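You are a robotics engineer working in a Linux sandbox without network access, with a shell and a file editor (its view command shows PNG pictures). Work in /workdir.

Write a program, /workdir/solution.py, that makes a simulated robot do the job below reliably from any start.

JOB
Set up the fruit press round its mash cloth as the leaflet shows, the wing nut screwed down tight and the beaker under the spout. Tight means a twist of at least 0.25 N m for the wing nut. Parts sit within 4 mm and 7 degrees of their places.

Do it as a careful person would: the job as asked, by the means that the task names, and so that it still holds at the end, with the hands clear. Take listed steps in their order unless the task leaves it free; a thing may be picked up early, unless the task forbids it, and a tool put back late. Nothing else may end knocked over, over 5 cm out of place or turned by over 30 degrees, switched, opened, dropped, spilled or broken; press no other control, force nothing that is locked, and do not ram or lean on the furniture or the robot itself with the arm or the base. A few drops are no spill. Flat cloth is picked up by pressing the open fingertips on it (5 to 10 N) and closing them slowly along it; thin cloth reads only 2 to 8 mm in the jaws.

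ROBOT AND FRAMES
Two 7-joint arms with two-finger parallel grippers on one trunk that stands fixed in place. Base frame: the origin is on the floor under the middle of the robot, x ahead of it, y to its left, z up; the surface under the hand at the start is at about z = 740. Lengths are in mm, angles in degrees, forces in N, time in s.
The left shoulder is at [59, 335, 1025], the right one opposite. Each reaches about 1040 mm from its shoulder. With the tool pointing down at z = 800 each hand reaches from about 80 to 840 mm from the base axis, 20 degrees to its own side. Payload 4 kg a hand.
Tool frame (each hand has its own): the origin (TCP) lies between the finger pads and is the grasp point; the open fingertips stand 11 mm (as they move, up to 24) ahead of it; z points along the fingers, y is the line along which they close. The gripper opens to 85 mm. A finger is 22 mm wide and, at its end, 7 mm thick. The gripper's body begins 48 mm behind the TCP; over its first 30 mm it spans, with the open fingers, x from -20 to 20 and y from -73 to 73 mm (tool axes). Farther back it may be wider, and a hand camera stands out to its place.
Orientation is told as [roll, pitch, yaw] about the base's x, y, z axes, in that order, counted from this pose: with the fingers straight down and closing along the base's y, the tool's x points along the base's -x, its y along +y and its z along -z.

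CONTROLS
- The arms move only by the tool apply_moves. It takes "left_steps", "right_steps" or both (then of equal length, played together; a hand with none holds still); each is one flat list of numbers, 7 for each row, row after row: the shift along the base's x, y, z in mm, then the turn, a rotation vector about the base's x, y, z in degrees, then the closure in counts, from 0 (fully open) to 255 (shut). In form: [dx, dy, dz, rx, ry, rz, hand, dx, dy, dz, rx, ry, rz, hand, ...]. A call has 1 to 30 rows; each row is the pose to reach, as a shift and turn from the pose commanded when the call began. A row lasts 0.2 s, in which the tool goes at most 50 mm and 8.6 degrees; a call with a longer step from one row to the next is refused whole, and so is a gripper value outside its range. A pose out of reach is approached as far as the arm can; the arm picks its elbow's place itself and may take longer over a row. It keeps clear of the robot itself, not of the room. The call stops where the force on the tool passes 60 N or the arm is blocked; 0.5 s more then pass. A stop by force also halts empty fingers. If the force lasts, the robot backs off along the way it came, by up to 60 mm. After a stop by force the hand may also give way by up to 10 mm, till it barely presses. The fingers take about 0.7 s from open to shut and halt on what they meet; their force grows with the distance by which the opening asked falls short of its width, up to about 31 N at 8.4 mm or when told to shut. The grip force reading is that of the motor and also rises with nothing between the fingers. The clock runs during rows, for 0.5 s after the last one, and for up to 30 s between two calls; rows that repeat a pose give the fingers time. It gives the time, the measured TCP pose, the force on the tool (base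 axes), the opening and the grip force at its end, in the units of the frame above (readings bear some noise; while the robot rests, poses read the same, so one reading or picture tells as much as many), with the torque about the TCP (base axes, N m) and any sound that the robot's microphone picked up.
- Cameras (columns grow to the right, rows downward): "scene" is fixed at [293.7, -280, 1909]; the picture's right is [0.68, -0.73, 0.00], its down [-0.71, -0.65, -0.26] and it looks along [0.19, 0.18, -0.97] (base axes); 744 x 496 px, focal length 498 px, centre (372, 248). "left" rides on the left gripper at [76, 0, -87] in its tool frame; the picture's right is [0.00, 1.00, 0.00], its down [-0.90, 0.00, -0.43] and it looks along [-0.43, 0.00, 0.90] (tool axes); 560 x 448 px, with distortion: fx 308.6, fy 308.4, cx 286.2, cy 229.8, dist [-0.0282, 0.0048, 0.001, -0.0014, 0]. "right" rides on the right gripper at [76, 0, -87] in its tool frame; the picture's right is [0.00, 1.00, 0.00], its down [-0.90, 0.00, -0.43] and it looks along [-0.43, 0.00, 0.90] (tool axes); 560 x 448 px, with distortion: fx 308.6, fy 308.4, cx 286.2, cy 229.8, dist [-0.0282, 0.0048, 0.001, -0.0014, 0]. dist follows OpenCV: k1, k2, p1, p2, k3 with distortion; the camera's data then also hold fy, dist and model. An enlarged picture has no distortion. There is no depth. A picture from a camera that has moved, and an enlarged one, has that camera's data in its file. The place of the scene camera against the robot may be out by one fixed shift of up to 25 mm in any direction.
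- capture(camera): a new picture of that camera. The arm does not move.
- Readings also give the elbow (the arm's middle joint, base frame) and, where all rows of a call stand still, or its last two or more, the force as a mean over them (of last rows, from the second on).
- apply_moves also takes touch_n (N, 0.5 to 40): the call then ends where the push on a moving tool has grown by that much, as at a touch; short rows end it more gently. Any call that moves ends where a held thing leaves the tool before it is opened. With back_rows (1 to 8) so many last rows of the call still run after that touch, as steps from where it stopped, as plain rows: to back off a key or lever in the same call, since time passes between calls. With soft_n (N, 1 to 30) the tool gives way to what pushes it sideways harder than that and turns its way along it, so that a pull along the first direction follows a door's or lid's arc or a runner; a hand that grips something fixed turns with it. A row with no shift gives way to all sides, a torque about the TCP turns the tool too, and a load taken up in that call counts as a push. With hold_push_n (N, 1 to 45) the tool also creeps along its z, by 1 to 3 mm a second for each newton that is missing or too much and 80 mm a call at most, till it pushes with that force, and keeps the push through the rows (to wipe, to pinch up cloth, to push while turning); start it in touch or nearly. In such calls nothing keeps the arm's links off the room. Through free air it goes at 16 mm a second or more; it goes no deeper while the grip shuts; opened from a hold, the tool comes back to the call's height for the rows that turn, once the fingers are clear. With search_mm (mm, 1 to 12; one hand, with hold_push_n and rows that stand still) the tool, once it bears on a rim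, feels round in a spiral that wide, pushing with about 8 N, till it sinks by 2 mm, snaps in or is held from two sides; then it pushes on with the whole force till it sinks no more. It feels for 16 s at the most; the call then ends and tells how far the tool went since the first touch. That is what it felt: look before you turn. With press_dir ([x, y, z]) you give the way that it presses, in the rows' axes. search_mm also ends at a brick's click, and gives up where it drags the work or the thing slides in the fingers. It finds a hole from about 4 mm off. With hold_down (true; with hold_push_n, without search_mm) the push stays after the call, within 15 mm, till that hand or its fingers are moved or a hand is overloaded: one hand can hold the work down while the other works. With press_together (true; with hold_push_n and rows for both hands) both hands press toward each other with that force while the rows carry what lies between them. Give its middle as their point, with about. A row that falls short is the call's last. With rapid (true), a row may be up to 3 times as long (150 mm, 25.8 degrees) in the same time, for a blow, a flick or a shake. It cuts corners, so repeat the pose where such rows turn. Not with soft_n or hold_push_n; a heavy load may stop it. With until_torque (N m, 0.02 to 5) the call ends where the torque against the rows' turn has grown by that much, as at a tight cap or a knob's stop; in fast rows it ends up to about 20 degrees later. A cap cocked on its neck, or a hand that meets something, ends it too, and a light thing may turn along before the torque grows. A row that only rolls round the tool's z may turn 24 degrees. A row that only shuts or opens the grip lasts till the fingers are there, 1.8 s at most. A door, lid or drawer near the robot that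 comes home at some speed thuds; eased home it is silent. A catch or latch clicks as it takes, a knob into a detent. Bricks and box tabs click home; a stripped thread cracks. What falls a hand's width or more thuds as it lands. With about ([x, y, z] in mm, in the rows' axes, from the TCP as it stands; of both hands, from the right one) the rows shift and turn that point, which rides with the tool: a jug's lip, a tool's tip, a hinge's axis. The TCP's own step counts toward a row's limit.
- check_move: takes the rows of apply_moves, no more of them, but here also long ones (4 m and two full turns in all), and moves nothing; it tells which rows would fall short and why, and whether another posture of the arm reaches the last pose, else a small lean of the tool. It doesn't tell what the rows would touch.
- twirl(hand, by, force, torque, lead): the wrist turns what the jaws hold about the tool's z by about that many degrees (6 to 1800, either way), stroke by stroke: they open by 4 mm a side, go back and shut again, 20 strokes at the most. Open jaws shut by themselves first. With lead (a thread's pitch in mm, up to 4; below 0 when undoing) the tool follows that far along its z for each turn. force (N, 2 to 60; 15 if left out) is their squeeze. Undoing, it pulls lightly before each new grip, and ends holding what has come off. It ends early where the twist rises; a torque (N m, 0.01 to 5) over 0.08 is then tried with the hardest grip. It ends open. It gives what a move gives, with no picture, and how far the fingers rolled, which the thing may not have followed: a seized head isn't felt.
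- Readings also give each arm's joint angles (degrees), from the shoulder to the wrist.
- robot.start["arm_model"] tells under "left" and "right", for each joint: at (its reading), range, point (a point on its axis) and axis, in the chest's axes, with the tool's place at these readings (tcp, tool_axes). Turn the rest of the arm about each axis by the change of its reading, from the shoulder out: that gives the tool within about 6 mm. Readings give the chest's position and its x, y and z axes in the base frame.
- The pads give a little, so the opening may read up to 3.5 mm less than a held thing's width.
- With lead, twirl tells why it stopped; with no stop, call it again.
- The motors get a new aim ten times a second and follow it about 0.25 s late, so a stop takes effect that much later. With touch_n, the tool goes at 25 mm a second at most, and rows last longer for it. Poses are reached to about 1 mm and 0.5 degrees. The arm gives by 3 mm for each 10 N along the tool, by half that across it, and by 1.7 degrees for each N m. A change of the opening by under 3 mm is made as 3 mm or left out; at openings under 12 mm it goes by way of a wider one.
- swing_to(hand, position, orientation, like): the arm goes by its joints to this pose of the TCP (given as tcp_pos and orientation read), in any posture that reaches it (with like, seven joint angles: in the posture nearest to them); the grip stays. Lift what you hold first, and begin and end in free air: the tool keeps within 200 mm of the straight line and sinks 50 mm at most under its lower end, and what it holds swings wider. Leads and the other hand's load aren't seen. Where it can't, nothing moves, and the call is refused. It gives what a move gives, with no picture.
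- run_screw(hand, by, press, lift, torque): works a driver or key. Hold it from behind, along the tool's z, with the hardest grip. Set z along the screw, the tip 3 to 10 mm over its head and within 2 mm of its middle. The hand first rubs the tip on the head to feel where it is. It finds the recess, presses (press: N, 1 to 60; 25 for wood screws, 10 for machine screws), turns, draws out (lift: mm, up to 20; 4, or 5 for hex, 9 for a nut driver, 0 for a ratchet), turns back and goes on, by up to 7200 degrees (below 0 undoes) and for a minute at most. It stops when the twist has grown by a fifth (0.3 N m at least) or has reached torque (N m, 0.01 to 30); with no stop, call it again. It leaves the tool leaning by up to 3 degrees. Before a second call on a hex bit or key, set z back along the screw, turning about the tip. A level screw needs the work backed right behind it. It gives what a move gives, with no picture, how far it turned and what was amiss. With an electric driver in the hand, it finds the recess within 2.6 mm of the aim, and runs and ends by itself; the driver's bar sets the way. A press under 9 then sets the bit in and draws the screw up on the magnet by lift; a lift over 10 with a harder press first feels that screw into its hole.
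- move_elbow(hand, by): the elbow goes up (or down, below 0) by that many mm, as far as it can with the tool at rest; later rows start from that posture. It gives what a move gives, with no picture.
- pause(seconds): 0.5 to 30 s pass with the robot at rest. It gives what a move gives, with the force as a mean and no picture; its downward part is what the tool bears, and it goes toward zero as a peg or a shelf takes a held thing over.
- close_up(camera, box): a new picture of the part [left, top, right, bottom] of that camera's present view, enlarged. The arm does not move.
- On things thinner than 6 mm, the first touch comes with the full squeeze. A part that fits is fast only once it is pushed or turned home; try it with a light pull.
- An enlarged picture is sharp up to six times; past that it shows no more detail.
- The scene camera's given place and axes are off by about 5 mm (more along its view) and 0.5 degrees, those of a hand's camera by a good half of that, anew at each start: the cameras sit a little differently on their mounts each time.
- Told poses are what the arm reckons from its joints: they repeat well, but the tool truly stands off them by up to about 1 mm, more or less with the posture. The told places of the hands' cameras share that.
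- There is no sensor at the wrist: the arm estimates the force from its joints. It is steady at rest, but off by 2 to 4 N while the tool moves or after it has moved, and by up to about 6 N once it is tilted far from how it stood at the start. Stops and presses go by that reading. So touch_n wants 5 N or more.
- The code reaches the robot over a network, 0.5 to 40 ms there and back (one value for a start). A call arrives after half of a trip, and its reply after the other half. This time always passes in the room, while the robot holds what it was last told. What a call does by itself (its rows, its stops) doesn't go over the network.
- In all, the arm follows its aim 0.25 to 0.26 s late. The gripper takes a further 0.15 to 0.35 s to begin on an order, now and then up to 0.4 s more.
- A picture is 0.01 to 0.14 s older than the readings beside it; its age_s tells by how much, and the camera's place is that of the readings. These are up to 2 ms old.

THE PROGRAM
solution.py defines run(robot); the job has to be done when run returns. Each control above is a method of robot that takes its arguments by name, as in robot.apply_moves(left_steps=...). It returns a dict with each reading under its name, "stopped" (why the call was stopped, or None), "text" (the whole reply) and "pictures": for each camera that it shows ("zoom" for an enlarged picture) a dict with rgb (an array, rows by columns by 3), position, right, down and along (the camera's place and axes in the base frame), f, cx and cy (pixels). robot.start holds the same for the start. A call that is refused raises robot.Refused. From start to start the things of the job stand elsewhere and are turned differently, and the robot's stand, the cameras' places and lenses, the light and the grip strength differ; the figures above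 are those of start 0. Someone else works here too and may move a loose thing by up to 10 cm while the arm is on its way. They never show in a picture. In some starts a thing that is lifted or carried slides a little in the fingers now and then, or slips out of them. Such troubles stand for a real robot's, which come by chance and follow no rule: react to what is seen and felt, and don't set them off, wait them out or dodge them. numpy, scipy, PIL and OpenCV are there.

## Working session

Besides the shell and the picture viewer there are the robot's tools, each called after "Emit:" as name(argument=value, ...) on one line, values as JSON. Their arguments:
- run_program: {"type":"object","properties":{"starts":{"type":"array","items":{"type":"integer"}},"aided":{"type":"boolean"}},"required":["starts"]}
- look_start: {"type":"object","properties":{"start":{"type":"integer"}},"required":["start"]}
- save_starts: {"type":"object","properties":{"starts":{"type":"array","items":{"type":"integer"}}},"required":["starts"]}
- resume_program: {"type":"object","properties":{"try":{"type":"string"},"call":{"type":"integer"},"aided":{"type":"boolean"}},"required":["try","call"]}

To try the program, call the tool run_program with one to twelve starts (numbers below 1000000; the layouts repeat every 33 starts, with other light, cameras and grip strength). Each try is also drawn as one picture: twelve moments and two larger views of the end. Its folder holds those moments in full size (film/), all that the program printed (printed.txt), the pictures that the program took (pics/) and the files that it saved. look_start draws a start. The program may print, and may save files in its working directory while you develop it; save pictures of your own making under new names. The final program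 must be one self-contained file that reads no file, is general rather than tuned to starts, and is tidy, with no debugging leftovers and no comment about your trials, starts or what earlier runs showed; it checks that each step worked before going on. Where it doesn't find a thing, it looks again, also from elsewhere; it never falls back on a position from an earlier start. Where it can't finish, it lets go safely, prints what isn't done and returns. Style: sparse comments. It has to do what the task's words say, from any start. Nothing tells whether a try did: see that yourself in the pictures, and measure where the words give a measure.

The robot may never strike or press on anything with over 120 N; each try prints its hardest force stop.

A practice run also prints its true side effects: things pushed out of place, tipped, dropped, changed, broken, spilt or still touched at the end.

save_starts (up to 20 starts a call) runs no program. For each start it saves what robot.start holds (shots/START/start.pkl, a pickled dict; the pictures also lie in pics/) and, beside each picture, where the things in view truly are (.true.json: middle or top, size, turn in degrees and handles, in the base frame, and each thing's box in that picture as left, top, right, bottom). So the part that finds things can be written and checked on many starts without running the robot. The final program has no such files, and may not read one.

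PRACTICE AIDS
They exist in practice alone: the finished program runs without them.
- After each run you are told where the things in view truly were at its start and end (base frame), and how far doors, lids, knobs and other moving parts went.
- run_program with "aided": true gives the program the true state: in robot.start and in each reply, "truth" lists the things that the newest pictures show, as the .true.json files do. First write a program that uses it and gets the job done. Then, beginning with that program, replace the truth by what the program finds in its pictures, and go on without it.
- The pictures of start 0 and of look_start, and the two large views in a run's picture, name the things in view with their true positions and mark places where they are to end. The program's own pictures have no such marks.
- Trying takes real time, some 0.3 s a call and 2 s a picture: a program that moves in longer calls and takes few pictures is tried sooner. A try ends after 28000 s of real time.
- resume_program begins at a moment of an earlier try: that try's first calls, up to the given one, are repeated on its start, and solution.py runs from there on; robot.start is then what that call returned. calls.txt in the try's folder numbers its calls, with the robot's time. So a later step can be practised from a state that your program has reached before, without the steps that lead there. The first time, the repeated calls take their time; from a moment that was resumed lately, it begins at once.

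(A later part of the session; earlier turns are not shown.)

```bash
cd /workdir && cat src/10_geom.py src/20_parts.py src/25_hand.py
```

```text
"""Sets up the fruit press: basket, staples, boards, blocks, plate, wing nut and beaker."""
import contextlib
import copy
import functools
import itertools
import re

import cv2
import numpy as np
from numpy.linalg import inv as inverse
from scipy.ndimage import map_coordinates
from scipy.sparse.csgraph import dijkstra
from scipy.spatial import ConvexHull, cKDTree
from scipy.spatial.transform import Rotation

TABLE = 740.0
FAR = 72.0
FINE = 128  # lengths and tones that fill large arrays are kept as whole multiples of 1 / FINE
UP = np.array([0.0, 0.0, 1.0])
DOWNWARD = np.diag([-1.0, 1.0, -1.0])
np.set_printoptions(suppress=True, linewidth=200, precision=2)  # dev
note = print  # dev
sketch = mark = lambda *a, **k: None  # dev


# ---------------------------------------------------------------- poses (4 x 4, mm and degrees)

def unit(v):
    v = np.asarray(v, float)
    return v / np.maximum(np.linalg.norm(v, axis=-1, keepdims=True), 1e-12)


def shift(x=0.0, y=0.0, z=0.0):
    T = np.eye(4)
    T[:3, 3] = x, y, z
    return T


def turn(x=0.0, y=0.0, z=0.0):
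    T = np.eye(4)
    T[:3, :3] = Rotation.from_rotvec([x, y, z], degrees=True).as_matrix()
    return T


def apply(T, points):
    return np.asarray(points, float) @ T[:3, :3].T + T[:3, 3]


def difference(A, B):
    """Shift and rotation vector, in the base's axes, that take pose A to pose B."""
    return np.r_[B[:3, 3] - A[:3, 3], Rotation.from_matrix(B[:3, :3] @ A[:3, :3].T).as_rotvec(degrees=True)]


def moved(T, step):
    out = turn(*step[3:]) @ T
    out[:3, 3] = T[:3, 3] + step[:3]
    return out


def raised(T, dz):
    return shift(z=dz) @ T


def heading(T):
    return np.degrees(np.arctan2(T[1, 0], T[0, 0]))


def tilt(T):
    return np.degrees(np.arccos(np.clip(T[2, 2], -1, 1)))


def wrap(angle, period=360.0):
    return (angle + period / 2) % period - period / 2


def arc(radius, start=0.0, end=360.0, count=36, centre=(0.0, 0.0)):
    a = np.radians(np.linspace(start, end, count, endpoint=end - start != 360))
    return np.c_[radius * np.cos(a), radius * np.sin(a)] + centre


def rectangle(x0, x1, y0, y1):
    return np.array([[x0, y0], [x1, y0], [x1, y1], [x0, y1]], float)


# ---------------------------------------------------------------- shapes

class Shape:
    """A rigid thing: samples of its edges, for fitting, and convex solids, for hiding and outlines."""

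    def __init__(self, spacing=2.0):
        self.spacing = spacing
        self.rows, self.solids, self.paints = [], [], []

    def edge(self, a, b, n1, n2, soft=False):
        a, b = np.asarray(a, float), np.asarray(b, float)
        length = np.linalg.norm(b - a)
        count = max(1, int(round(length / self.spacing)))
        for s in (np.arange(count) + 0.5) / count:
            self.rows.append(np.r_[a + s * (b - a), unit(b - a), n1, n2, soft, length / count])

    def prism(self, outline, z0, z1, T=np.eye(4), paint=None, edges="tbs"):
        """Outline (anticlockwise; clockwise for a hole) drawn out along z, with top, bottom and side edges."""
        outline = np.asarray(outline, float)
        low, high = (apply(T, np.c_[outline, np.full(len(outline), z)]) for z in (z0, z1))
        axis = T[:3, 2]
        normals = unit(np.cross(np.roll(low, -1, 0) - low, axis))
        for i in range(len(outline)):
            j = (i + 1) % len(outline)
            if "t" in edges:
                self.edge(high[i], high[j], normals[i], axis)
            if "b" in edges:
                self.edge(low[i], low[j], normals[i], -axis)
            if "s" in edges:
                self.edge(low[j], high[j], normals[i], normals[j], normals[i] @ normals[j] > 0.9)
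        if paint:
            self.solid(np.r_[low, high], paint)

    def solid(self, corners, paint):
        self.solids.append(np.asarray(corners, float))
        self.paints.append(paint)

    def finish(self):
        rows = np.array(self.rows).reshape(-1, 14)
        self.points, self.tangents, self.n1, self.n2 = (rows[:, i:i + 3] for i in (0, 3, 6, 9))
        self.soft, self.lengths = rows[:, 12] > 0, rows[:, 13]
        planes = [np.unique(ConvexHull(s).equations.round(5), axis=0) for s in self.solids]
        self.planes = np.concatenate(planes)
        self.firsts = np.cumsum([0] + [len(p) for p in planes[:-1]])
        self.corners = np.concatenate(self.solids)
        ends = np.cumsum([len(s) for s in self.solids])
        self.parts = [slice(end - len(s), end) for end, s in zip(ends, self.solids)]
        self.low, self.high = self.corners.min(0), self.corners.max(0)
        self.middle = (self.low + self.high) / 2
        self.radius = np.linalg.norm(self.corners - self.middle, axis=1).max()
        return self

    def resting(self, pose):
        """The pose, turned like this one, in which the shape stands over the origin and touches z = 0."""
        return shift(*-apply(pose, self.middle)[:2], -apply(pose, self.corners)[:, 2].min()) @ pose

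    def hides(self, points, eye, margin=0.0):
        """Whether the solids, grown by margin, lie between these points and the eye (own frame)."""
        depth = points @ self.planes[:, :3].T + self.planes[:, 3] - margin
        rate = (eye - points) @ self.planes[:, :3].T
        t = -depth / np.where(np.abs(rate) < 1e-9, 1e-9, rate)
        enter = np.maximum.reduceat(np.where(rate <= -1e-9, t, 0.0), self.firsts, axis=1)
        leave = np.minimum.reduceat(np.where(rate > -1e-9, t, 1.0), self.firsts, axis=1)
        return (np.maximum(enter, 0) < np.minimum(leave, 1)).any(1)

    def field(self):
        """A grid of the distance to the solids, out to FAR, and its spacing."""
        step = max(1.5, self.radius / 65)
        grid = np.full(((self.high - self.low + 2 * FAR) / step).astype(int) + 2, FINE * FAR, np.int16)
        for corners, planes in zip(self.solids, np.split(self.planes.astype(np.float32), self.firsts[1:])):
            first, last = (corners.min(0) - self.low) // step, (corners.max(0) - self.low + 2 * FAR) // step + 1
            box = tuple(slice(int(a), int(b)) for a, b in zip(first, last))
            x, y, z = ((axis * step + low - FAR).astype(np.float32) for axis, low in zip(np.ogrid[box], self.low))
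            depth = functools.reduce(np.maximum, ((a * x + b * y) + (c * z + d) for a, b, c, d in planes))
            out = [np.maximum(np.maximum(c.min() - axis, axis - c.max()), 0)
                   for axis, c in zip((x, y, z), corners.astype(np.float32).T)]
            beyond = np.sqrt(out[0] ** 2 + out[1] ** 2 + out[2] ** 2)
            grid[box] = np.minimum(grid[box], FINE * np.maximum(depth, beyond, out=depth, where=beyond > 0))
        return grid, step

    def distance(self, points):
        """A lower bound of the distance from the points (own frame) to the solids."""
        grid, step = self.field
        return map_coordinates(grid, ((points - self.low + FAR) / step).T, float, order=1, cval=FINE * FAR) / FINE

    def facing(self, eye):
        """Indices of the edge samples that an eye (own frame) can see."""
        sight = unit(eye - self.points)
        a, b = (sight * self.n1).sum(1), (sight * self.n2).sum(1)
        show = np.where(self.soft, a * b < 0, np.maximum(a, b) > 0.05)
        show &= np.abs((sight * self.tangents).sum(1)) < 0.97
        index = np.flatnonzero(show)
        lifted = self.points[index] + 0.3 * unit(self.n1[index] + self.n2[index])
        return index[~self.hides(lifted, eye, -0.05)]


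# ---------------------------------------------------------------- the parts (z up, origin at the bottom)

ON_EDGE = turn(x=90)
TRAY_FLOOR, CLOTH_TOP, SPINDLE_TOP = 78.0, 148.0, 246.0
LUG_HOLE, LUG_TOP = np.array([10.0, 76.0]), 84.0
NOTCH, BATTEN_TOP = 24.0, 26.0
BEAKER_SPOT = np.array([0.0, -126.0, 14.0])


def base_shape():
    """Origin on the spindle's axis; the spout points along -y."""
    shape = Shape(5.0)
    shape.prism(rectangle(-115, 115, -165, 110), 0, 12, paint="wood", edges="ts")
    shape.prism(rectangle(-113, 113, -163, 108), 0, 14, paint="wood", edges="")
    for angle in (90, 210, 330):
        shape.prism(rectangle(78, 112, -12, 12), 14, 18, turn(z=angle), "red", edges="")
        shape.prism(rectangle(74, 96, -8, 8), 18, 74, turn(z=angle), "red", edges="")
    shape.prism(arc(94, count=24), 73, TRAY_FLOOR, paint="red", edges="")
    outer, inner = arc(97, -85, 265, 25), arc(92, -85, 265, 25)
    for k in range(24):
        shape.prism([inner[k], outer[k], outer[k + 1], inner[k + 1]], TRAY_FLOOR, 93, paint="red", edges="")
    shape.prism(np.r_[arc(96.9, -85, 265, 61), arc(91.6, 265, -85, 61)], TRAY_FLOOR, 93, edges="t")
    shape.prism(rectangle(-9.5, 9.5, -112.5, -95), 75, 86, paint="red", edges="ts")
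    shape.solid(np.r_[np.c_[arc(53.2, count=20), np.full(20, TRAY_FLOOR)], np.c_[arc(53.2, count=20), np.full(20, 138)],
                      np.c_[arc(47, count=20), np.full(20, CLOTH_TOP)]], "cloth")
    shape.spacing = 2.0
    shape.prism(arc(6.9, count=24), CLOTH_TOP, SPINDLE_TOP - 3, paint="steel", edges="s")
    shape.prism(arc(5.2, count=16), SPINDLE_TOP - 3, SPINDLE_TOP + 0.4, paint="steel", edges="t")
    return shape.finish()


def basket_shape():
    """Origin on the basket's axis; the middle stave stands on +x."""
    shape = Shape(3.0)
    for k in range(-3, 4):
        shape.prism(rectangle(56.3, 63.1, -10.4, 10.4), 0, 92, turn(z=25.2 * k), "wood")
    hoop = arc(63.9, -86, 86, 15)
    for z0, z1 in ((12, 26), (69, 83)):
        for a, b in zip(hoop, hoop[1:]):
            shape.prism([0.98 * a, a, b, 0.98 * b], z0, z1, paint="steel", edges="")
            for z, way in ((z0, -UP), (z1, UP)):
                shape.edge(np.r_[a, z], np.r_[b, z], np.r_[unit(a + b), 0], way)
    shape.spacing = 1.5
    for k in (1, -1):
        add_lug(shape, shift(*LUG_HOLE * [1, k], LUG_TOP) @ turn(z=90 - 90 * k))
    return shape.finish()


def add_lug(shape, T=np.eye(4)):
    """Origin at the mouth of the hole; the lug points along +y."""
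    shape.prism(rectangle(-8, 8, -11.5, 7.9), -10.8, 0, T, "steel")
    shape.prism(arc(3.35, count=16)[::-1], -10.8, 0, T, edges="t")
    return shape


def add_bar(shape, z0, z1, notched_below, T):
    top = [(40, z1), (33.5, z1), (32, z1 - 3), (16, z1 - 3), (14.5, z1)]
    top += [(-x, z) for x, z in top[::-1]]
    bottom = [(-x, z0 + z1 - z) for x, z in top] if notched_below else [(-40, z0), (40, z0)]
    shape.prism(bottom + top, -7, 7, T @ ON_EDGE)
    shape.prism(rectangle(-40, 40, z0 + 3 * notched_below, z1 - 3), -7, 7, T @ ON_EDGE, "wood", edges="")
    for x0, x1 in ((-40, -33.5), (-14.5, 14.5), (33.5, 40)):
        shape.prism(rectangle(x0, x1, z0, z1), -7, 7, T @ ON_EDGE, "wood", edges="")


def board_shape():
    """Origin at the middle of the full disc; the round side is +x."""
    shape = Shape(2.0)
    rim = arc(55, -89.5, 89.5, 25)
    shape.prism(np.r_[rim, [(0.4, 8), (7.8, 8), (7.8, -8), (0.4, -8)]], 0, 11.8)
    shape.prism(arc(55, -81.8, 81.8, 15), 0, 11.8, paint="wood", edges="")
    for k in (1, -1):
        shape.prism(rectangle(0.4, 8, *sorted((8 * k, 54.5 * k))), 0, 11.8, paint="wood", edges="")
    add_bar(shape, 11.8, BATTEN_TOP, False, shift(NOTCH) @ turn(z=90))
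    return shape.finish()


def block_shape():
    shape = Shape(1.5)
    add_bar(shape, 0, 20, True, np.eye(4))
    return shape.finish()


def plate_shape():
    shape = Shape()
    shape.prism(arc(37, count=48), 0, 8, paint="red")
    shape.prism(arc(15, count=32), 8, 20, paint="red")
    shape.prism(arc(7.8, count=24)[::-1], 0, 20, edges="t")
    return shape.finish()


def nut_shape():
    shape = Shape(1.2)
    shape.prism(arc(13.8, count=32), 0, 18, paint="dark")
    shape.prism(arc(8.4, count=24)[::-1], 0, 18, edges="t")
    for angle in (0, 180):
        wing = [(12.5, 3.8), (35.4, 9.4), (39.5, 25.7), (31, 29.5), (12.5, 16)]
        shape.prism(wing, -3.85, 3.85, turn(z=angle) @ ON_EDGE, "dark")
    return shape.finish()


def staple_shape():
    """Origin under the middle of the head."""
    shape = Shape(0.8)
    side = [(1.8, 0), (3, 1.2), (3, 14.8), (1.8, 16)]
    shape.prism(side + [(-y, z) for y, z in side[::-1]], -14.8, 14.8, turn(z=90) @ ON_EDGE, "green")
    for x in (-10, 10):
        shape.prism(arc(2.0, count=16, centre=(x, 0)), -22, 0, paint="steel", edges="sb")
    return shape.finish()


def box_shape(outline, height, spacing=100.0):
    shape = Shape(spacing)
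    shape.prism(outline, 0, height, paint="wood")
    return shape.finish()


def beaker_shape():
    shape = Shape()
    shape.prism(arc(25), 0, 49.8, edges="bs")
    shape.prism(arc(25), 0, 3, paint="white", edges="")
    ring = arc(1, count=18)
    for a, b in zip(ring, np.roll(ring, -1, 0)):
        shape.prism([22 * a, 25 * a, 25 * b, 22 * b], 3, 49.8, paint="white", edges="")
        shape.prism([21.9 * a, 25.8 * a, 25.8 * b, 21.9 * b], 49.8, 52.5, paint="blue", edges="")
    shape.prism(arc(25.8), 49.8, 52.5, edges="tb")
    shape.prism(arc(21.9)[::-1], 49.8, 52.5, edges="t")
    return shape.finish()


def leaflet_shape():
    """Origin at the middle of the sheet's lower edge; it leans back along +x."""
    shape = Shape(8.0)
    shape.prism(rectangle(0, 3, -212, 212), 0, 299, turn(y=30), "paper")
    return shape.finish()


class Kind:
    """A sort of thing: its shape, telling colours, the turn after which it looks the same, and its count.

    Its bed is the turn that lays it on its side, for those that can wait like that.
    """

    def __init__(self, name, shape, paints, period, count, least_area, least_score=0.3, bed=np.eye(4)):
        self.name, self.shape, self.paints, self.bed = name, shape, paints, bed
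        self.period, self.count, self.least_area, self.least_score = period, count, least_area, least_score

    def marks(self):
        """The corners of the solids that have its telling colours."""
        return np.concatenate([s for s, paint in zip(self.shape.solids, self.shape.paints) if paint in self.paints])


BASE = Kind("press base", base_shape(), ["red", "wood"], 360, 1, 6000, 0.12)
LEAFLET = Kind("leaflet", leaflet_shape(), ["paper"], 360, 1, 15000, 0.12)
BASKET = Kind("basket half", basket_shape(), ["wood"], 360, 2, 1200, 0.22, turn(y=90))
HOLDER = Kind("staple block", box_shape(rectangle(-58, 58, -20, 20), 30, 2.5), ["wood"], 180, 1, 2000, 0.4)
BOARD = Kind("half board", board_shape(), ["wood"], 360, 2, 2000)
BLOCK = Kind("notched block", block_shape(), ["wood"], 180, 4, 500, 0.24, ON_EDGE)
PLATE = Kind("pressure plate", plate_shape(), ["red"], 15, 1, 1500)
BEAKER = Kind("beaker", beaker_shape(), ["blue"], 15, 1, 40, 0.2, turn(x=89))
NUT = Kind("wing nut", nut_shape(), ["dark"], 180, 1, 300, 0.15, ON_EDGE)
STAPLE = Kind("staple", staple_shape(), ["green"], 180, 2, 60, 0.2, ON_EDGE)
LUG = Kind("lug", add_lug(Shape(0.8)).finish(), [], 360, 0, 0)
UNSEEN = Kind("whatever stands on the table", box_shape(rectangle(380, 1200, -800, 800), 265), [], 360, 0, 0)
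FLAT = (BOARD, PLATE)
LOOSE = (BASKET, HOLDER, BOARD, PLATE, BLOCK, BEAKER, NUT)


class Thing:
    def __init__(self, kind, pose):
        self.kind, self.shape, self.pose = kind, kind.shape, pose
        self.place, self.bad_grips, self.takes = None, [], {}

    @property
    def middle(self):
        return apply(self.pose, self.shape.middle)

    @property
    def toppled(self):
        return min(tilt(self.pose @ same) for same in likenesses(self.kind)) > 25

    @property
    def aslant(self):
        """Whether it is a flat part that, let go like this, sinks over on to its foot."""
        return self.kind in FLAT and 25 < tilt(self.pose) < 70


def likenesses(kind):
    """The turns of a part after which it looks the same."""
    turns = [turn(z=yaw) for yaw in range(0, 360, kind.period)]
    flip = shift(z=kind.shape.high[2]) @ turn(x=180)
    return turns + [T @ flip for T in turns] if kind in (BLOCK, HOLDER) else turns


# ---------------------------------------------------------------- the robot's own geometry

SHOULDER = np.array([60.0, 330.0, 1024.7])
OTHER_ARM = np.array([80.0, -345.0])  # where it rises when it is parked, as the left arm has it
UPPER_ARM, FOREARM, HAND_LENGTH = 421.0, 314.3, 309.5
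LENS = np.array([76.0, 0.0, -87.0])
LENS_TILT = 25.5
OPEN = 85.2
SIDES = {"left": 1, "right": -1}


def fingertip(gap):
    """How far the fingertips stand ahead of the TCP at this opening."""
    return np.sqrt(57.0 ** 2 - (37.0 - (OPEN - gap) / 2) ** 2) - 32.4


def finger_outlines(gap):
    """Outlines in the tool's (y, z), with their half widths along x, of one finger's pieces."""
    y, z = gap / 2, fingertip(gap)
    swing = np.radians(45.0 * (OPEN - gap) / OPEN - 7)
    knuckle = np.array([30.6 + 31.7 * np.cos(swing), -83.0 + 31.7 * np.sin(swing)])
    joint = np.array([y + 6.0, z - 44.0])
    return [(rectangle(y, y + 7, z - 37.5, z), 11.0),
            (rectangle(y + 7, y + 13.5, z - 42, z - 6.5), 8.5),
            (np.array([(y + 13.5, z - 39), (y + 13.5, z - 54), (y + 28, z - 54), (y + 28, z - 44.5)]), 13.5),
            (np.r_[arc(6.5, count=8, centre=(y + 25, z - 50)), arc(6.5, count=8, centre=knuckle)], 13.5),
            (np.r_[arc(6.0, count=8, centre=joint), arc(6.0, count=8, centre=(13, -77))], 15.5)]


@functools.lru_cache(maxsize=None)
def gripper_shape(gap):
    """The fingers as the hand's own camera sees them."""
    shape = Shape(1.5)
    for side in (0, 180):
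        frame = turn(z=side) @ turn(z=90) @ turn(x=90)
        for outline, half in finger_outlines(gap):
            shape.prism(outline, -half, half, frame, "dark", edges="")
    shape.prism(rectangle(-20, 20, -38, 38), -100, -48, paint="dark", edges="")
    return shape.finish()


@functools.lru_cache(maxsize=None)
def gripper_balls(gap):
    """Balls (x, y, z, radius) in the tool's frame that stand for the hand, its camera and the wrist."""
    balls = []
    for outline, half in finger_outlines(gap):
        ring = outline[ConvexHull(outline).vertices]
        for a, b in zip(ring, np.roll(ring, -1, 0)):
            for s in np.arange(0, 1, 1 / np.ceil(np.linalg.norm(b - a) / 8)):
                y, z = a + s * (b - a)
                balls += [(x, k * y, z, 0) for x in (-half, 0, half) for k in (1, -1)]
    for z, width, half in ((-54, 18, 13.5), (-66, 27, 13.5), (-78, 35, 13.5), (-92, 32, 10)):
        balls += [(x, y, z, 6) for x in (-half, half) for y in np.linspace(-width, width, 7)]
    balls += [(x, y, -108, 9) for x, y in arc(29, count=12)]
    balls += [(-44, y, z, 13) for y in (-7, 7) for z in (-93, -116)]
    balls += [(82, 0, -100, 22), (55, 0, -116, 9), (60, -22, -160, 28), (60, 22, -160, 28)]
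    balls += [(0, 0, -z, 42) for z in range(140, 320, 28)]
    return np.array(balls, float)


def posture(side, poses):
    """Wrist distance, the last three joint angles and the elbow for these tool poses, elbow up."""
    mirror = np.array([1.0, side, 1.0])
    axes = poses[..., :3, :3] * mirror[:, None] * mirror
    wrist = poses[..., :3, 3] * mirror - HAND_LENGTH * axes[..., 2] - SHOULDER
    span = np.linalg.norm(wrist, axis=-1)
    out = unit(wrist)
    rise = unit(UP - out[..., 2:] * out)
    cos = np.clip((UPPER_ARM ** 2 + span ** 2 - FOREARM ** 2) / (2 * UPPER_ARM * span), -1, 1)[..., None]
    elbow = UPPER_ARM * (cos * out + np.sqrt(1 - cos ** 2) * rise)
    fore, hinge = unit(wrist - elbow), np.cross(rise, out)
    local = np.stack([np.cross(hinge, fore), hinge, fore], -2) @ (axes * [-1, -1, 1])
    roll = np.degrees(np.arctan2(local[..., 1, 2], local[..., 0, 2]))
    bend = np.degrees(np.arccos(np.clip(local[..., 2, 2], -1, 1)))
    spin = np.degrees(np.arctan2(local[..., 2, 1], -local[..., 2, 0]))
    return span, roll, bend, spin, (elbow + SHOULDER) * mirror


def strain(side, poses, in_passing=False):
    """Zero for a pose that comes easily to the arm, one at the edge of what it should be asked."""
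    span, roll, bend, spin, _ = posture(side, poses)
    wrist = poses[..., :2, 3] - HAND_LENGTH * poses[..., :2, 2]
    apart = np.linalg.norm(wrist * [1, side] - OTHER_ARM, axis=-1)
    terms = [np.interp(span, (660, 718, 726, 729, 800), (0, 0.9, 1, 1.12, 3)), (310 - span) / 40,
             (bend - 100) / 12, (35 - bend) / 20, (np.abs(roll) - 70) / 35, (215 - apart) / 60]
    if in_passing:
        return np.maximum(np.max(terms, axis=0), 0) / 1.12
    return np.maximum(np.max(terms + [(np.abs(spin) - 140) / 27], axis=0), 0)


def bearing(side, position):
    return np.degrees(np.arctan2(position[..., 1] - side * SHOULDER[1], position[..., 0] - SHOULDER[0]))


def to_course(side, pose, last_joint=None):
    """Position, spin and lean of a pose; the spin counts from the wrist's stop, so blends never cross it."""
    pointing = pose[:3, 2]
    lean = Rotation.from_rotvec(unit(np.cross(-UP, pointing)) * np.arccos(np.clip(-pointing[2], -1, 1)))
    yaw = heading(lean.inv().as_matrix() @ pose[:3, :3] @ DOWNWARD)
    rough = 180 - side * (posture(side, pose)[3] if last_joint is None else last_joint)
    spin = rough + wrap(yaw - bearing(side, pose[:3, 3]) - rough)
    return np.r_[pose[:3, 3], spin, (lean.as_rotvec(degrees=True) @ turn(z=yaw)[:3, :3])[:2]]


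def from_course(side, courses):
    courses = np.atleast_2d(courses)
    yaw = courses[:, 3] + bearing(side, courses[:, :3])
    turns = (Rotation.from_rotvec(yaw[:, None] * UP, degrees=True)
             * Rotation.from_rotvec(np.c_[courses[:, 4:], np.zeros(len(courses))], degrees=True))
    poses = np.tile(np.eye(4), (len(courses), 1, 1))
    poses[:, :3, :3] = turns.as_matrix() @ DOWNWARD
    poses[:, :3, 3] = courses[:, :3]
    return poses


def tool_pose(position, yaw, pitch=0.0):
    pose = shift(*position) @ turn(z=yaw) @ turn(y=pitch)
    pose[:3, :3] = pose[:3, :3] @ DOWNWARD
    return pose


def viewpoint(target, distance, yaw, elevation, above_centre=8.0):
    """The tool pose whose camera looks at the target from this distance, heading and elevation."""
    pose = tool_pose((0, 0, 0), yaw, LENS_TILT - 90 + elevation - above_centre)
    eye = target - distance * (turn(z=yaw) @ turn(y=elevation))[:3, 0]
    pose[:3, 3] = eye - pose[:3, :3] @ LENS
    return pose
```

```bash
cd /workdir && cat src/60_scene.py src/80_job.py
```

```text
# ---------------------------------------------------------------- getting about and knowing where things are

STEADY = np.array([2.0, 2.0, 0.3, 0.06, 0.06, 0.5])
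SEATED = np.array([2.0, 2.0, 2.0, 3.0, 3.0, 3.0])
LEVEL = np.array([2.0, 2.0, 0.2, 0.2, 0.2, 3.0])
WAY_DOWN = [(0, 0, 40), (0, 0, 14)]
SLOT_DROP = 4.0  # a staple is let go this far above its block, to leave room for the fingers


class Workplace:
    """The two arms and what is known of the things on the table."""

    def __init__(self, robot):
        self.rig = Rig(robot)
        self.arms = {arm.side: arm for arm in self.rig.arms}
        self.things = [Thing(UNSEEN, shift(z=TABLE))]
        self.rng = np.random.default_rng(0)
        self.focus = self.table = None

    def of_kind(self, kind):
        return [thing for thing in self.things if thing.kind is kind]

    @property
    def base(self):
        return self.of_kind(BASE)[0]

    @property
    def assembly(self):
        return [thing for thing in self.things if thing.kind is BASE or thing.place]

    @property
    def solid_things(self):
        return [thing for thing in self.things if thing.kind is not UNSEEN]

    def on_press(self, thing):
        x, y, _ = apply(inverse(self.base.pose) @ thing.pose, thing.shape.middle)
        return abs(x) < 115 and -165 < y < 110

    def slots(self):
        return [holder.pose @ shift(x, 0, 30.3) for holder in self.of_kind(HOLDER) for x in (-32, 32)]

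    def free_slots(self):
        return [slot for slot in self.slots()
                if not any(alike(STAPLE, slot, staple.pose) for staple in self.of_kind(STAPLE))]

    def table_spots(self, thing, orientation, count):
        """Spots at which a part can wait turned like this: one for each of a few free places and each heading."""
        poses = thing.shape.resting(orientation) @ np.array(likenesses(thing.kind))
        return [Spot(shift(*place, TABLE) @ turn(z=yaw) @ poses, WAY_DOWN)
                for place in free_places(thing, self.things, self.table, count)
                for yaw in range(0, thing.kind.period if tilt(orientation) < 5 else 360, 30)]

    def stands(self, thing, count=5):
        """Spots at which a part can wait upright."""
        if thing.kind is not STAPLE:
            return self.table_spots(thing, np.eye(4), count)
        return [Spot(raised(slot, SLOT_DROP) @ np.array(likenesses(STAPLE)), [(0, 0, 46), (0, 0, 23)], support=holder)
                for holder in self.of_kind(HOLDER) for slot in self.free_slots()]

    def beds(self, thing):
        """Spots at which a part can wait on its side."""
        return self.table_spots(thing, thing.kind.bed, 5)

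    def slants(self, thing):
        """Spots from which a flat part sinks over on to its foot, the gentlest first."""
        feet = [shift(*place, TABLE) @ turn(z=yaw)
                for place in free_places(thing, self.things, self.table, 6) for yaw in range(0, 360, 30)]
        return [Spot([foot @ thing.shape.resting(turn(x=slope) @ turn(z=way))
                      for foot in feet for way in range(0, 360, 90)], WAY_DOWN) for slope in (35, 48, 60)]

    def park(self, arm):
        if not arm.parked:
            self.go(arm, tool_pose((400, 570 * arm.side, 1080), 140 * arm.side))
            arm.parked = True
        if arm.wound_up:
            arm.unwind()

    def travel(self, arm, pose):
        self.park(self.arms[-arm.side])
        if arm.wound_up:
            self.park(arm)
        self.go(arm, pose)

    def go(self, arm, pose):
        balls = hand_balls(arm.gap, arm.load and arm.load.shape, arm.hold)
        obstacles = [thing for thing in self.things if thing is not arm.load]
        routes = (plan_route(arm.side, arm.course, to_course(arm.side, pose), balls, obstacles, dome, self.rng)
                  for dome in [base.pose[:2, 3] for base in self.of_kind(BASE)] + [None])
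        route = next((route for route in routes if route is not None), None)
        if route is None:
            raise Setback("no clear way for the arm")
        arm.parked = False
        trouble = arm.play(arm.paced(route, 32 if arm.load else 45) + [pose])
        note(f"    go {arm.name} {arm.reading('joint angles')} {self.rig.readings['clock']}")  # dev
        if trouble == "out of reach":
            arm.ease_joints()
        if trouble:
            raise Setback(f"the arm was stopped: {trouble}")
        arm.lift_elbow()
        arm.take_bearing()

    def viewpoints(self, arm, target, distance, spin=180.0, slant=0.0):
        """Poses from which the hand can look at the target, those nearest this spin and slant first."""
        angles = np.array(list(itertools.product(range(0, 360, 15), range(45, 140, 9))))
        poses = np.array([viewpoint(target, distance, *pair) for pair in angles])
        strains = strain(arm.side, poses)
        spins = 180 - arm.side * posture(arm.side, poses)[3]
        costs = np.abs(spins - spin) / 50 + np.abs(np.abs(angles[:, 1] - 90) - slant) / 15 + strains ** 2
        order = [k for k in np.argsort(costs) if strains[k] < 0.85 and arm.side * poses[k, 1, 3] > -330][:40]
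        if not order:
            return []
        balls = hand_balls(OPEN, arm.load and arm.load.shape, arm.hold)
        gaps = clearance(arm.side, poses[order], balls, [thing for thing in self.things if thing is not arm.load])
        return poses[order][gaps >= ROOMY - 1]

    def look_at(self, arm, target, distance, spin=180.0, slant=0.0):
        """A list with a view of the target, empty if the arm cannot get one."""
        for pose in self.viewpoints(arm, np.asarray(target, float), distance, spin, slant)[:3]:
            try:
                self.travel(arm, pose)
            except Setback:
                arm.aim = arm.pose
                continue
            view = arm.look()
            if arm.load:
                view.screens.append((arm.load.shape, view.tool @ arm.hold, 2.0))
            return [view]
        return []

    def table_views(self, variant=0):
        views = []
        for arm in self.arms.values():
            for x, y, spin in ((470, 440, 180), (750, 400, 130), (790, 110, 200), (470, 130, 250)):
                spin = 180 + arm.side * wrap(spin - 180 + 110 * variant, 280)
                views += self.look_at(arm, (x, arm.side * y, TABLE), 450, spin, 12 * (variant % 3))
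        for view in views:
            view.learn_cast()
        return views

    def base_views(self, arms, details=()):
        """Views of the press from several sides, each followed by enlarged ones round these points."""
        views = []
        for arm, spin in itertools.product(arms, (100, 0, -100)):
            for view in self.look_at(arm, self.base.pose[:3, 3] + 110 * UP, 330, 180 + arm.side * spin, 25):
                views += [view] + [arm.look(point, 32) for point in details]
        return views

    def missing(self, kind):
        return kind.count - len(self.of_kind(kind))

    def colours_of(self, views, thing):
        whole = [view for view in views if not view.enlarged]
        return colour_fit(whole, thing.kind, thing.pose, screens_of(self.solid_things, thing))

    def fill_slots(self, views):
        for staple in (Thing(STAPLE, slot) for slot in self.free_slots()):
            if self.missing(STAPLE) and self.colours_of(views, staple)[0] > 0.15:
                self.things.append(staple)

    def still_there(self, views, thing):
        if self.colours_of(views, thing)[1] < 0.5:
            return True
        least = thing.kind.least_score
        if thing.kind is STAPLE:
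            return self.colours_of(views, thing)[0] > 0.7 * least
        fit = settle(views, thing, screens_of(self.things, thing))
        note(f"  still there? {thing.kind.name} e{fit:.2f} c{self.colours_of(views, thing)[0]:.2f}")  # dev
        return fit > 0.68 or fit > min(1.7 * least, 0.56) and fit * self.colours_of(views, thing)[0] > 0.7 * least

    def forget_moved(self, views):
        """Forgets the loose things that these views show to be gone."""
        for thing in list(self.things):
            if thing.kind in (STAPLE, *LOOSE) and not thing.place and not self.still_there(views, thing):
                note(f"gone: {thing.kind.name} {thing.pose[:3, 3]}")  # dev
                self.things.remove(thing)

    def seek(self, kind, views, near):
        """Looks closely at the likeliest places for a missing thing; tells whether it was found."""
        screens = screens_of(self.solid_things)
        for point in stray_points(views, kind, screens, near)[:3]:
            arm = max(self.rig.arms, key=lambda arm: arm.side * point[1] - 200 * arm.parked)
            close = []
            for spin in (80, 180, 280):
                for view in self.look_at(arm, point, 180 + 1.5 * kind.shape.radius, spin, 25):
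                    close += [view, arm.look(point, 45)] if kind is STAPLE else [view]
            whole = [view for view in close if not view.enlarged]
            points = [other for other in stray_points(whole, kind, screens, point)
                      if np.linalg.norm((other - point)[:2]) < 90]
            note(f"SEEK {kind.name} at {point} in {len(close)} views: {points[:2]}")  # dev
            likely = self.free_slots() if kind is STAPLE else []
            found = next(filter(None, (find_stray(close, kind, p, self.solid_things, likely) for p in points[:3])), [])
            sketch(close, found, "seek")  # dev
            if found:
                self.things += found
                note(f"FOUND {kind.name} {found[0].middle} {heading(found[0].pose):.0f} t{tilt(found[0].pose):.0f}")  # dev
                return True
        return False

    def seek_on_wood(self, kind, views):
        found = find_on_wood(views, kind, self.base, self.solid_things) if kind in (BOARD, BLOCK) else []
        for thing in found:  # dev
            note(f"FOUND on wood {kind.name} {thing.middle} {heading(thing.pose):.0f} t{tilt(thing.pose):.0f}")  # dev
        self.things += found
        return bool(found)

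    def refresh(self, views, near):
        """Brings the map of the loose things up to date; tells whether all of them are in it."""
        self.forget_moved(views)
        return all([all(self.seek_on_wood(kind, views) or self.seek(kind, views, near)
                        for _ in range(self.missing(kind))) for kind in (*LOOSE, STAPLE)])

    def fit_assembly(self, views, parts, motion, spread, reach):
        """How well these parts of the press fit the views after about this motion, and the motion found."""
        frame = motion @ self.base.pose @ shift(z=CLOTH_TOP)
        copies = [Thing(thing.kind, motion @ thing.pose) for thing in parts]
        screens = screens_of([thing for thing in self.things if thing not in parts])
        change, fit = refine(views, copies, spread, screens, frame, reach)
        step = difference(frame, change @ frame)
        note(f"  assembly {step} e{fit:.2f}")  # dev
        return fit, moved(frame, step * [1, 1, 0, 0, 0, 1]) @ inverse(frame) @ motion

    def check_assembly(self, views, but=None):
        """Lets the map follow any shift of the press over the table that these views show."""
        parts = [thing for thing in self.assembly if thing is not but]
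        fit, motion = self.fit_assembly(views, parts, np.eye(4), STEADY, 2.5)
        if fit < 0.55:
            poses = [shift(x, y) @ self.base.pose @ turn(z=yaw)
                     for x, y, yaw in itertools.product((-75, 0, 75), (-75, 0, 75), range(-18, 19, 6))]
            loads = screens_of([arm.load for arm in self.rig.arms if arm.load])
            far = sweep([view for view in views if not view.enlarged], BASE.shape, poses, np.eye(3)[:2], 36, 4.0, loads)
            far_fit, far_motion = self.fit_assembly(views, parts, far @ inverse(self.base.pose), ON_TABLE, 6)
            if far_fit > max(fit + 0.1, 0.5):
                note("PRESS MOVED", difference(self.base.pose, far_motion @ self.base.pose))  # dev
                fit, motion = far_fit, far_motion
        if fit < 0.25:
            raise Setback("the press is not where it was")
        for thing in self.assembly:
            thing.pose = motion @ thing.pose

    def inspect(self, views, thing, place):
        """Fits a part that should be in this place to the views; tells whether it is there."""
        screens, meant, options = screens_of(self.things, thing), thing.pose, []
        for thing.pose, spread, doubt in ((meant, LEVEL, 0), (meant, SEATED, 0.1 / len(views) ** 2)):
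            options.append((settle(views, thing, screens, spread, 2.5) - doubt, thing.pose))
        fit, thing.pose = max(options, key=lambda option: option[0])
        distance, angle = misfit(place, inverse(self.base.pose) @ thing.pose)
        sketch(views, self.assembly + [thing], "verify")  # dev
        note(f"VERIFY {place.name} {distance:.1f} mm {angle:.1f} deg e{options[0][0]:.2f}/{options[1][0]:.2f}")  # dev
        colours, shown = self.colours_of(views, thing)
        note(f"  colours {colours:.2f} {shown:.2f}")  # dev
        absent = thing.kind in (STAPLE, PLATE, BEAKER) and shown > 0.2 and colours < 0.2
        return fit > 0.4 and not absent and distance < 3.2 and angle < 5.5

    def look_again(self, arm, near, views, everywhere):
        """Looks round the place where something went wrong and, if need be, over the whole table."""
        views += [view for spin in (110, 250) for view in self.look_at(arm, np.r_[near[:2], TABLE], 380, spin, 18)]
        complete = self.refresh(views, near) and not everywhere
        for variant in range(2):
            complete = complete or self.refresh(self.table_views(variant + everywhere), near)

    def find_rest(self, views):
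        if self.missing(LEAFLET):
            self.things += find_leaflet(views, self.solid_things)
        for kind in LOOSE:
            self.things += find(views, kind, self.missing(kind), self.solid_things)
        self.fill_slots(views)

    def find_base(self):
        """Finds the base and roughly how the cameras sit; looks anew if the views disagree on its place."""
        unseen = list(self.things)
        for variant in range(3):
            self.things = list(unseen)
            for arm in self.rig.arms:
                arm.camera.mount = np.eye(4)
            views = self.table_views(variant)
            self.things += find(views, BASE, 1, [])
            if not self.missing(BASE):
                views += self.base_views(self.rig.arms[::-1])
                calibrate(views, [self.base], 18)
                fits = [settle([view], Thing(BASE, self.base.pose), [], STEADY, 2.5) for view in views
                        if len(view.visible(BASE.shape, self.base.pose)) > 60]
                note("base fits", np.array(fits))  # dev
                if min(fits, default=0) > 0.45:
                    break
        if self.missing(BASE):
            raise Setback("the press base is not in sight")
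        return views

    def survey(self):
        """Finds everything and learns how the hand cameras sit."""
        views = self.find_base()
        self.find_rest(views)
        calibrate(views, [thing for thing in self.solid_things if thing.kind not in (LEAFLET, STAPLE)])
        for variant in range(3):
            if any(self.missing(kind) for kind in (LEAFLET, STAPLE, *LOOSE)):
                self.find_rest(self.table_views(variant) if variant else views)
        self.things = self.solid_things
        self.table = outline_of(self.things)
        for arm in self.arms.values():  # dev
            note(arm.name, difference(np.eye(4), arm.camera.mount))  # dev
        for thing in self.things:  # dev
            note(thing.kind.name, thing.pose[:3, 3].round(1), round(heading(thing.pose), 1), round(tilt(thing.pose), 2))  # dev


# ---------------------------------------------------------------- the job

MOST_TRIES = 45
MOST_IN_A_ROW = 6
MOST_SECONDS = 8000


class Job(Fitter):
    def __init__(self, robot):
        super().__init__(robot)
        self.tight = False

    def open_places(self, step):
        return [place for place in step if not any(thing.place is place for thing in self.things)]

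    def choose(self, places):
        """The next move toward these places, such that the step's other place is also served well."""
        kind = places[0].kind
        parts = [thing for thing in self.of_kind(kind) if not thing.place]
        if not parts:
            raise Setback(f"no {places[0].name} is in sight")
        for thing in sorted(filter(self.on_press, parts), key=lambda thing: thing.middle[2])[-1:]:
            parts, places = [thing], [self.nearest_place(thing, places)]
        sides = {side: 0.2 * arm.parked for side, arm in self.arms.items()}
        for thing in parts:
            move = thing.toppled and kind is not STAPLE and self.stand_up(thing, sides)
            if move:
                return move
        spots = {place: place.spots(self.base) for place in places}
        moves = {(thing, place): choose_way(thing, spots[place], self.things, sides)
                 for thing in parts for place in places}
        costs = {pair: move.cost if move else 9.0 for pair, move in moves.items()}
        pairs = min((list(zip(chosen, order)) for chosen in itertools.permutations(parts, min(len(parts), len(places)))
                     for order in itertools.permutations(places)), key=lambda pairs: sum(costs[pair] for pair in pairs))
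        thing, place = min(pairs, key=costs.get)
        move = self.better_way(thing, spots[place], sides, moves[thing, place])
        if move is None:
            self.push_out(thing)
            raise Setback(f"the {place.name} could not be taken to its place from where it lay")
        return move

    def stand_up(self, thing, sides):
        """The next move toward setting a toppled part upright, or None."""
        handy = joined(self.stands(thing))
        stands = self.slants(thing) if thing.kind in FLAT else joined(self.stands(thing, 16))
        return (choose_way(thing, handy + stands, self.things, sides)
                or choose_detour(thing, self.table_spots(thing, thing.pose, 5), stands, self.things, sides)
                or choose_detour(thing, self.beds(thing), stands, self.things, sides))

    def bring_out(self, thing, sides):
        """A move that takes a part, lying as it does, to some open place where it may be easier to grip; or None."""
        spots = self.table_spots(thing, thing.pose, 4)
        moves = (choose_move(thing, spots[k], self.things, sides) for k in self.rng.permutation(len(spots)))
        return next(filter(None, moves), None)

    def make_room(self, thing, spots, sides, bound):
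        """The move of a placed part on to these spots, if this one can then have its place more easily."""
        for placed in self.of_kind(thing.kind):
            if placed.place:
                others = [other for other in self.things if other is not placed]
                second = choose_way(thing, placed.place.spots(self.base), others, sides, bound)
                return second and choose_way(placed, spots, self.things, sides, bound + 1 - second.cost)
        return None

    def better_way(self, thing, spots, sides, move):
        """The move itself, or, if it is a hard one or there is none, the first of an easier way."""
        bound = move.cost - 1.5 if move else np.inf
        if bound < 2:
            return move
        if thing.kind is STAPLE and not thing.toppled:
            move = self.make_room(thing, spots, sides, bound) or move
        if thing.kind is not STAPLE or not any(alike(STAPLE, slot, thing.pose) for slot in self.slots()):
            move = choose_detour(thing, self.stands(thing), spots, self.things, sides, bound) or move
        if move is None and thing.kind is STAPLE:
            move = choose_detour(thing, self.beds(thing), spots, self.things, sides)
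        if move is None and thing.toppled:
            move = self.stand_up(thing, sides) or self.bring_out(thing, sides)
        return move

    def nearest_place(self, thing, places):
        return min(places, key=lambda place: sum(misfit(place, inverse(self.base.pose) @ thing.pose)))

    def serve(self, places):
        """Moves one part and sees how it sits."""
        move = self.choose(places)
        arm, thing, place = self.arms[move.side], move.thing, move.spot.place
        note(f"=== {place.name if place else 'detour ' + thing.kind.name} {arm.name} cost {move.cost:.1f} width {move.grip.width} lean {180 - tilt(move.source @ move.grip.pose):.0f} clock {self.rig.readings['clock']}")  # dev
        self.carry_out(move)
        if place:
            views = self.pictures(arm, thing)
            self.check_assembly(views)
            if not self.inspect(views, thing, place):
                raise Setback(f"the {place.name} does not seem to sit right")
            thing.place = place
        elif thing.aslant:
            self.things.remove(thing)
            self.focus = arm, thing.middle
            self.look_again(arm, thing.middle, [], False)

    def press_views(self, arm):
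        locks = [(self.base.pose @ place.pose)[:3, 3] for step in STEPS for place in step if place.kind is STAPLE]
        views = self.base_views([arm], locks) or self.base_views([self.arms[-arm.side]], locks)
        self.check_assembly(views)
        return views

    def review_press(self, arm):
        """Looks at the press from several sides and settles which of the latest parts are in their places."""
        views = self.press_views(arm)
        begun = [step for step in STEPS if len(self.open_places(step)) < len(step)]
        for thing in self.things:
            if begun and thing.place in begun[-1] and not self.inspect(views, thing, thing.place):
                thing.place = None
        for thing in self.things:
            places = [place for place in self.next_places() if place.kind is thing.kind]
            if places and not thing.place and self.on_press(thing):
                place = self.nearest_place(thing, places)
                thing.place = place if self.inspect(views, thing, place) else None
        return views

    def skew(self, pose):
        return wrap(heading(pose) - heading(self.base.pose), 180)

    def square_staple(self, staple):
        """Turns a staple that has worked round in its holes back, without lifting it."""
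        place = staple.place
        move = choose_way(staple, place.spots(self.base), self.things, dict.fromkeys(self.arms, 0))
        if move:
            arm = self.arms[move.side]
            self.grasp(move)
            held = arm.pose @ arm.hold
            note(f"SQUARE {arm.name} by {-self.skew(held):.1f} width {move.grip.width}")  # dev
            arm.glide(nudge(held, [0, 0, 0, 0, 0, -self.skew(held)]) @ arm.aim, 2)
            staple.pose, staple.place = arm.pose @ arm.hold, place
            self.let_go(arm, move.spot.slack)

    def square_staples(self, views):
        staples = [staple for staple in self.of_kind(STAPLE) if staple.place]
        for staple in staples:
            settle(views, staple, screens_of(self.things, staple), LEVEL, 2.5)
        note("  staples", np.array([self.skew(staple.pose) for staple in staples]))  # dev
        for staple in staples:
            if abs(self.skew(staple.pose)) > 4:
                self.square_staple(staple)

    def next_places(self):
        return next(filter(None, map(self.open_places, STEPS)), [])

    def recover(self, thoroughly):
        """Empties the hands and brings the map up to date."""
        for arm in self.arms.values():
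            if not arm.parked:
                self.back_off(arm)
            if arm.load:
                self.set_down(arm)
        arm, near = self.focus
        views = self.review_press(arm)
        self.look_again(arm, near, [view for view in views if not view.enlarged], thoroughly)
        if not thoroughly:
            self.square_staples(views)

    def advance(self):
        """Does the next thing that is due; tells whether there was any."""
        nuts = [thing for thing in self.of_kind(NUT) if thing.place]
        mark("step")  # dev
        if nuts and not self.tight:
            self.tight = self.screw_down(nuts[0])
            if not self.tight:
                if nuts[0].pose[2, 3] > TABLE + NUT_SEAT + 9.5:
                    nuts[0].place = None
                    self.serve(self.next_places())
                raise Setback("the wing nut has not come down tight")
        elif self.next_places():
            self.serve(self.next_places())
        else:
            self.square_staples(self.press_views(self.focus[0]))
            return False
        return True

    def work(self):
        self.focus = self.rig.arms[0], self.base.pose[:3, 3]
        in_a_row = 0
        for _ in range(MOST_TRIES):
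            try:
                if in_a_row:
                    mark("recover")  # dev
                    self.recover(in_a_row > 1)
                if not self.advance():
                    return
                in_a_row = 0
            except Setback as setback:
                print(f"Setback: {setback}")
                note(f"SETBACK {setback}")  # dev
                in_a_row += 1
                if in_a_row == MOST_IN_A_ROW or self.rig.readings["clock"] > MOST_SECONDS:
                    return

    def finish(self):
        """Lets go of anything still held, takes the hands away and tells what is not done."""
        for arm in self.arms.values():
            try:
                if not arm.parked:
                    self.back_off(arm)
                if arm.load:
                    self.set_down(arm)
                self.park(arm)
            except Setback as setback:
                print(f"Setback: {setback}")
        undone = [place.name for step in STEPS for place in self.open_places(step)]
        undone += [] if self.tight else ["tightening the wing nut"]
        print("Not done: " + ", ".join(undone) if undone else "The fruit press is set up.")


def run(robot):
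    job = Job(robot)
    try:
        job.survey()
        job.work()
    except Setback as setback:
        print(f"Setback: {setback}")
    finally:
        job.finish()
```

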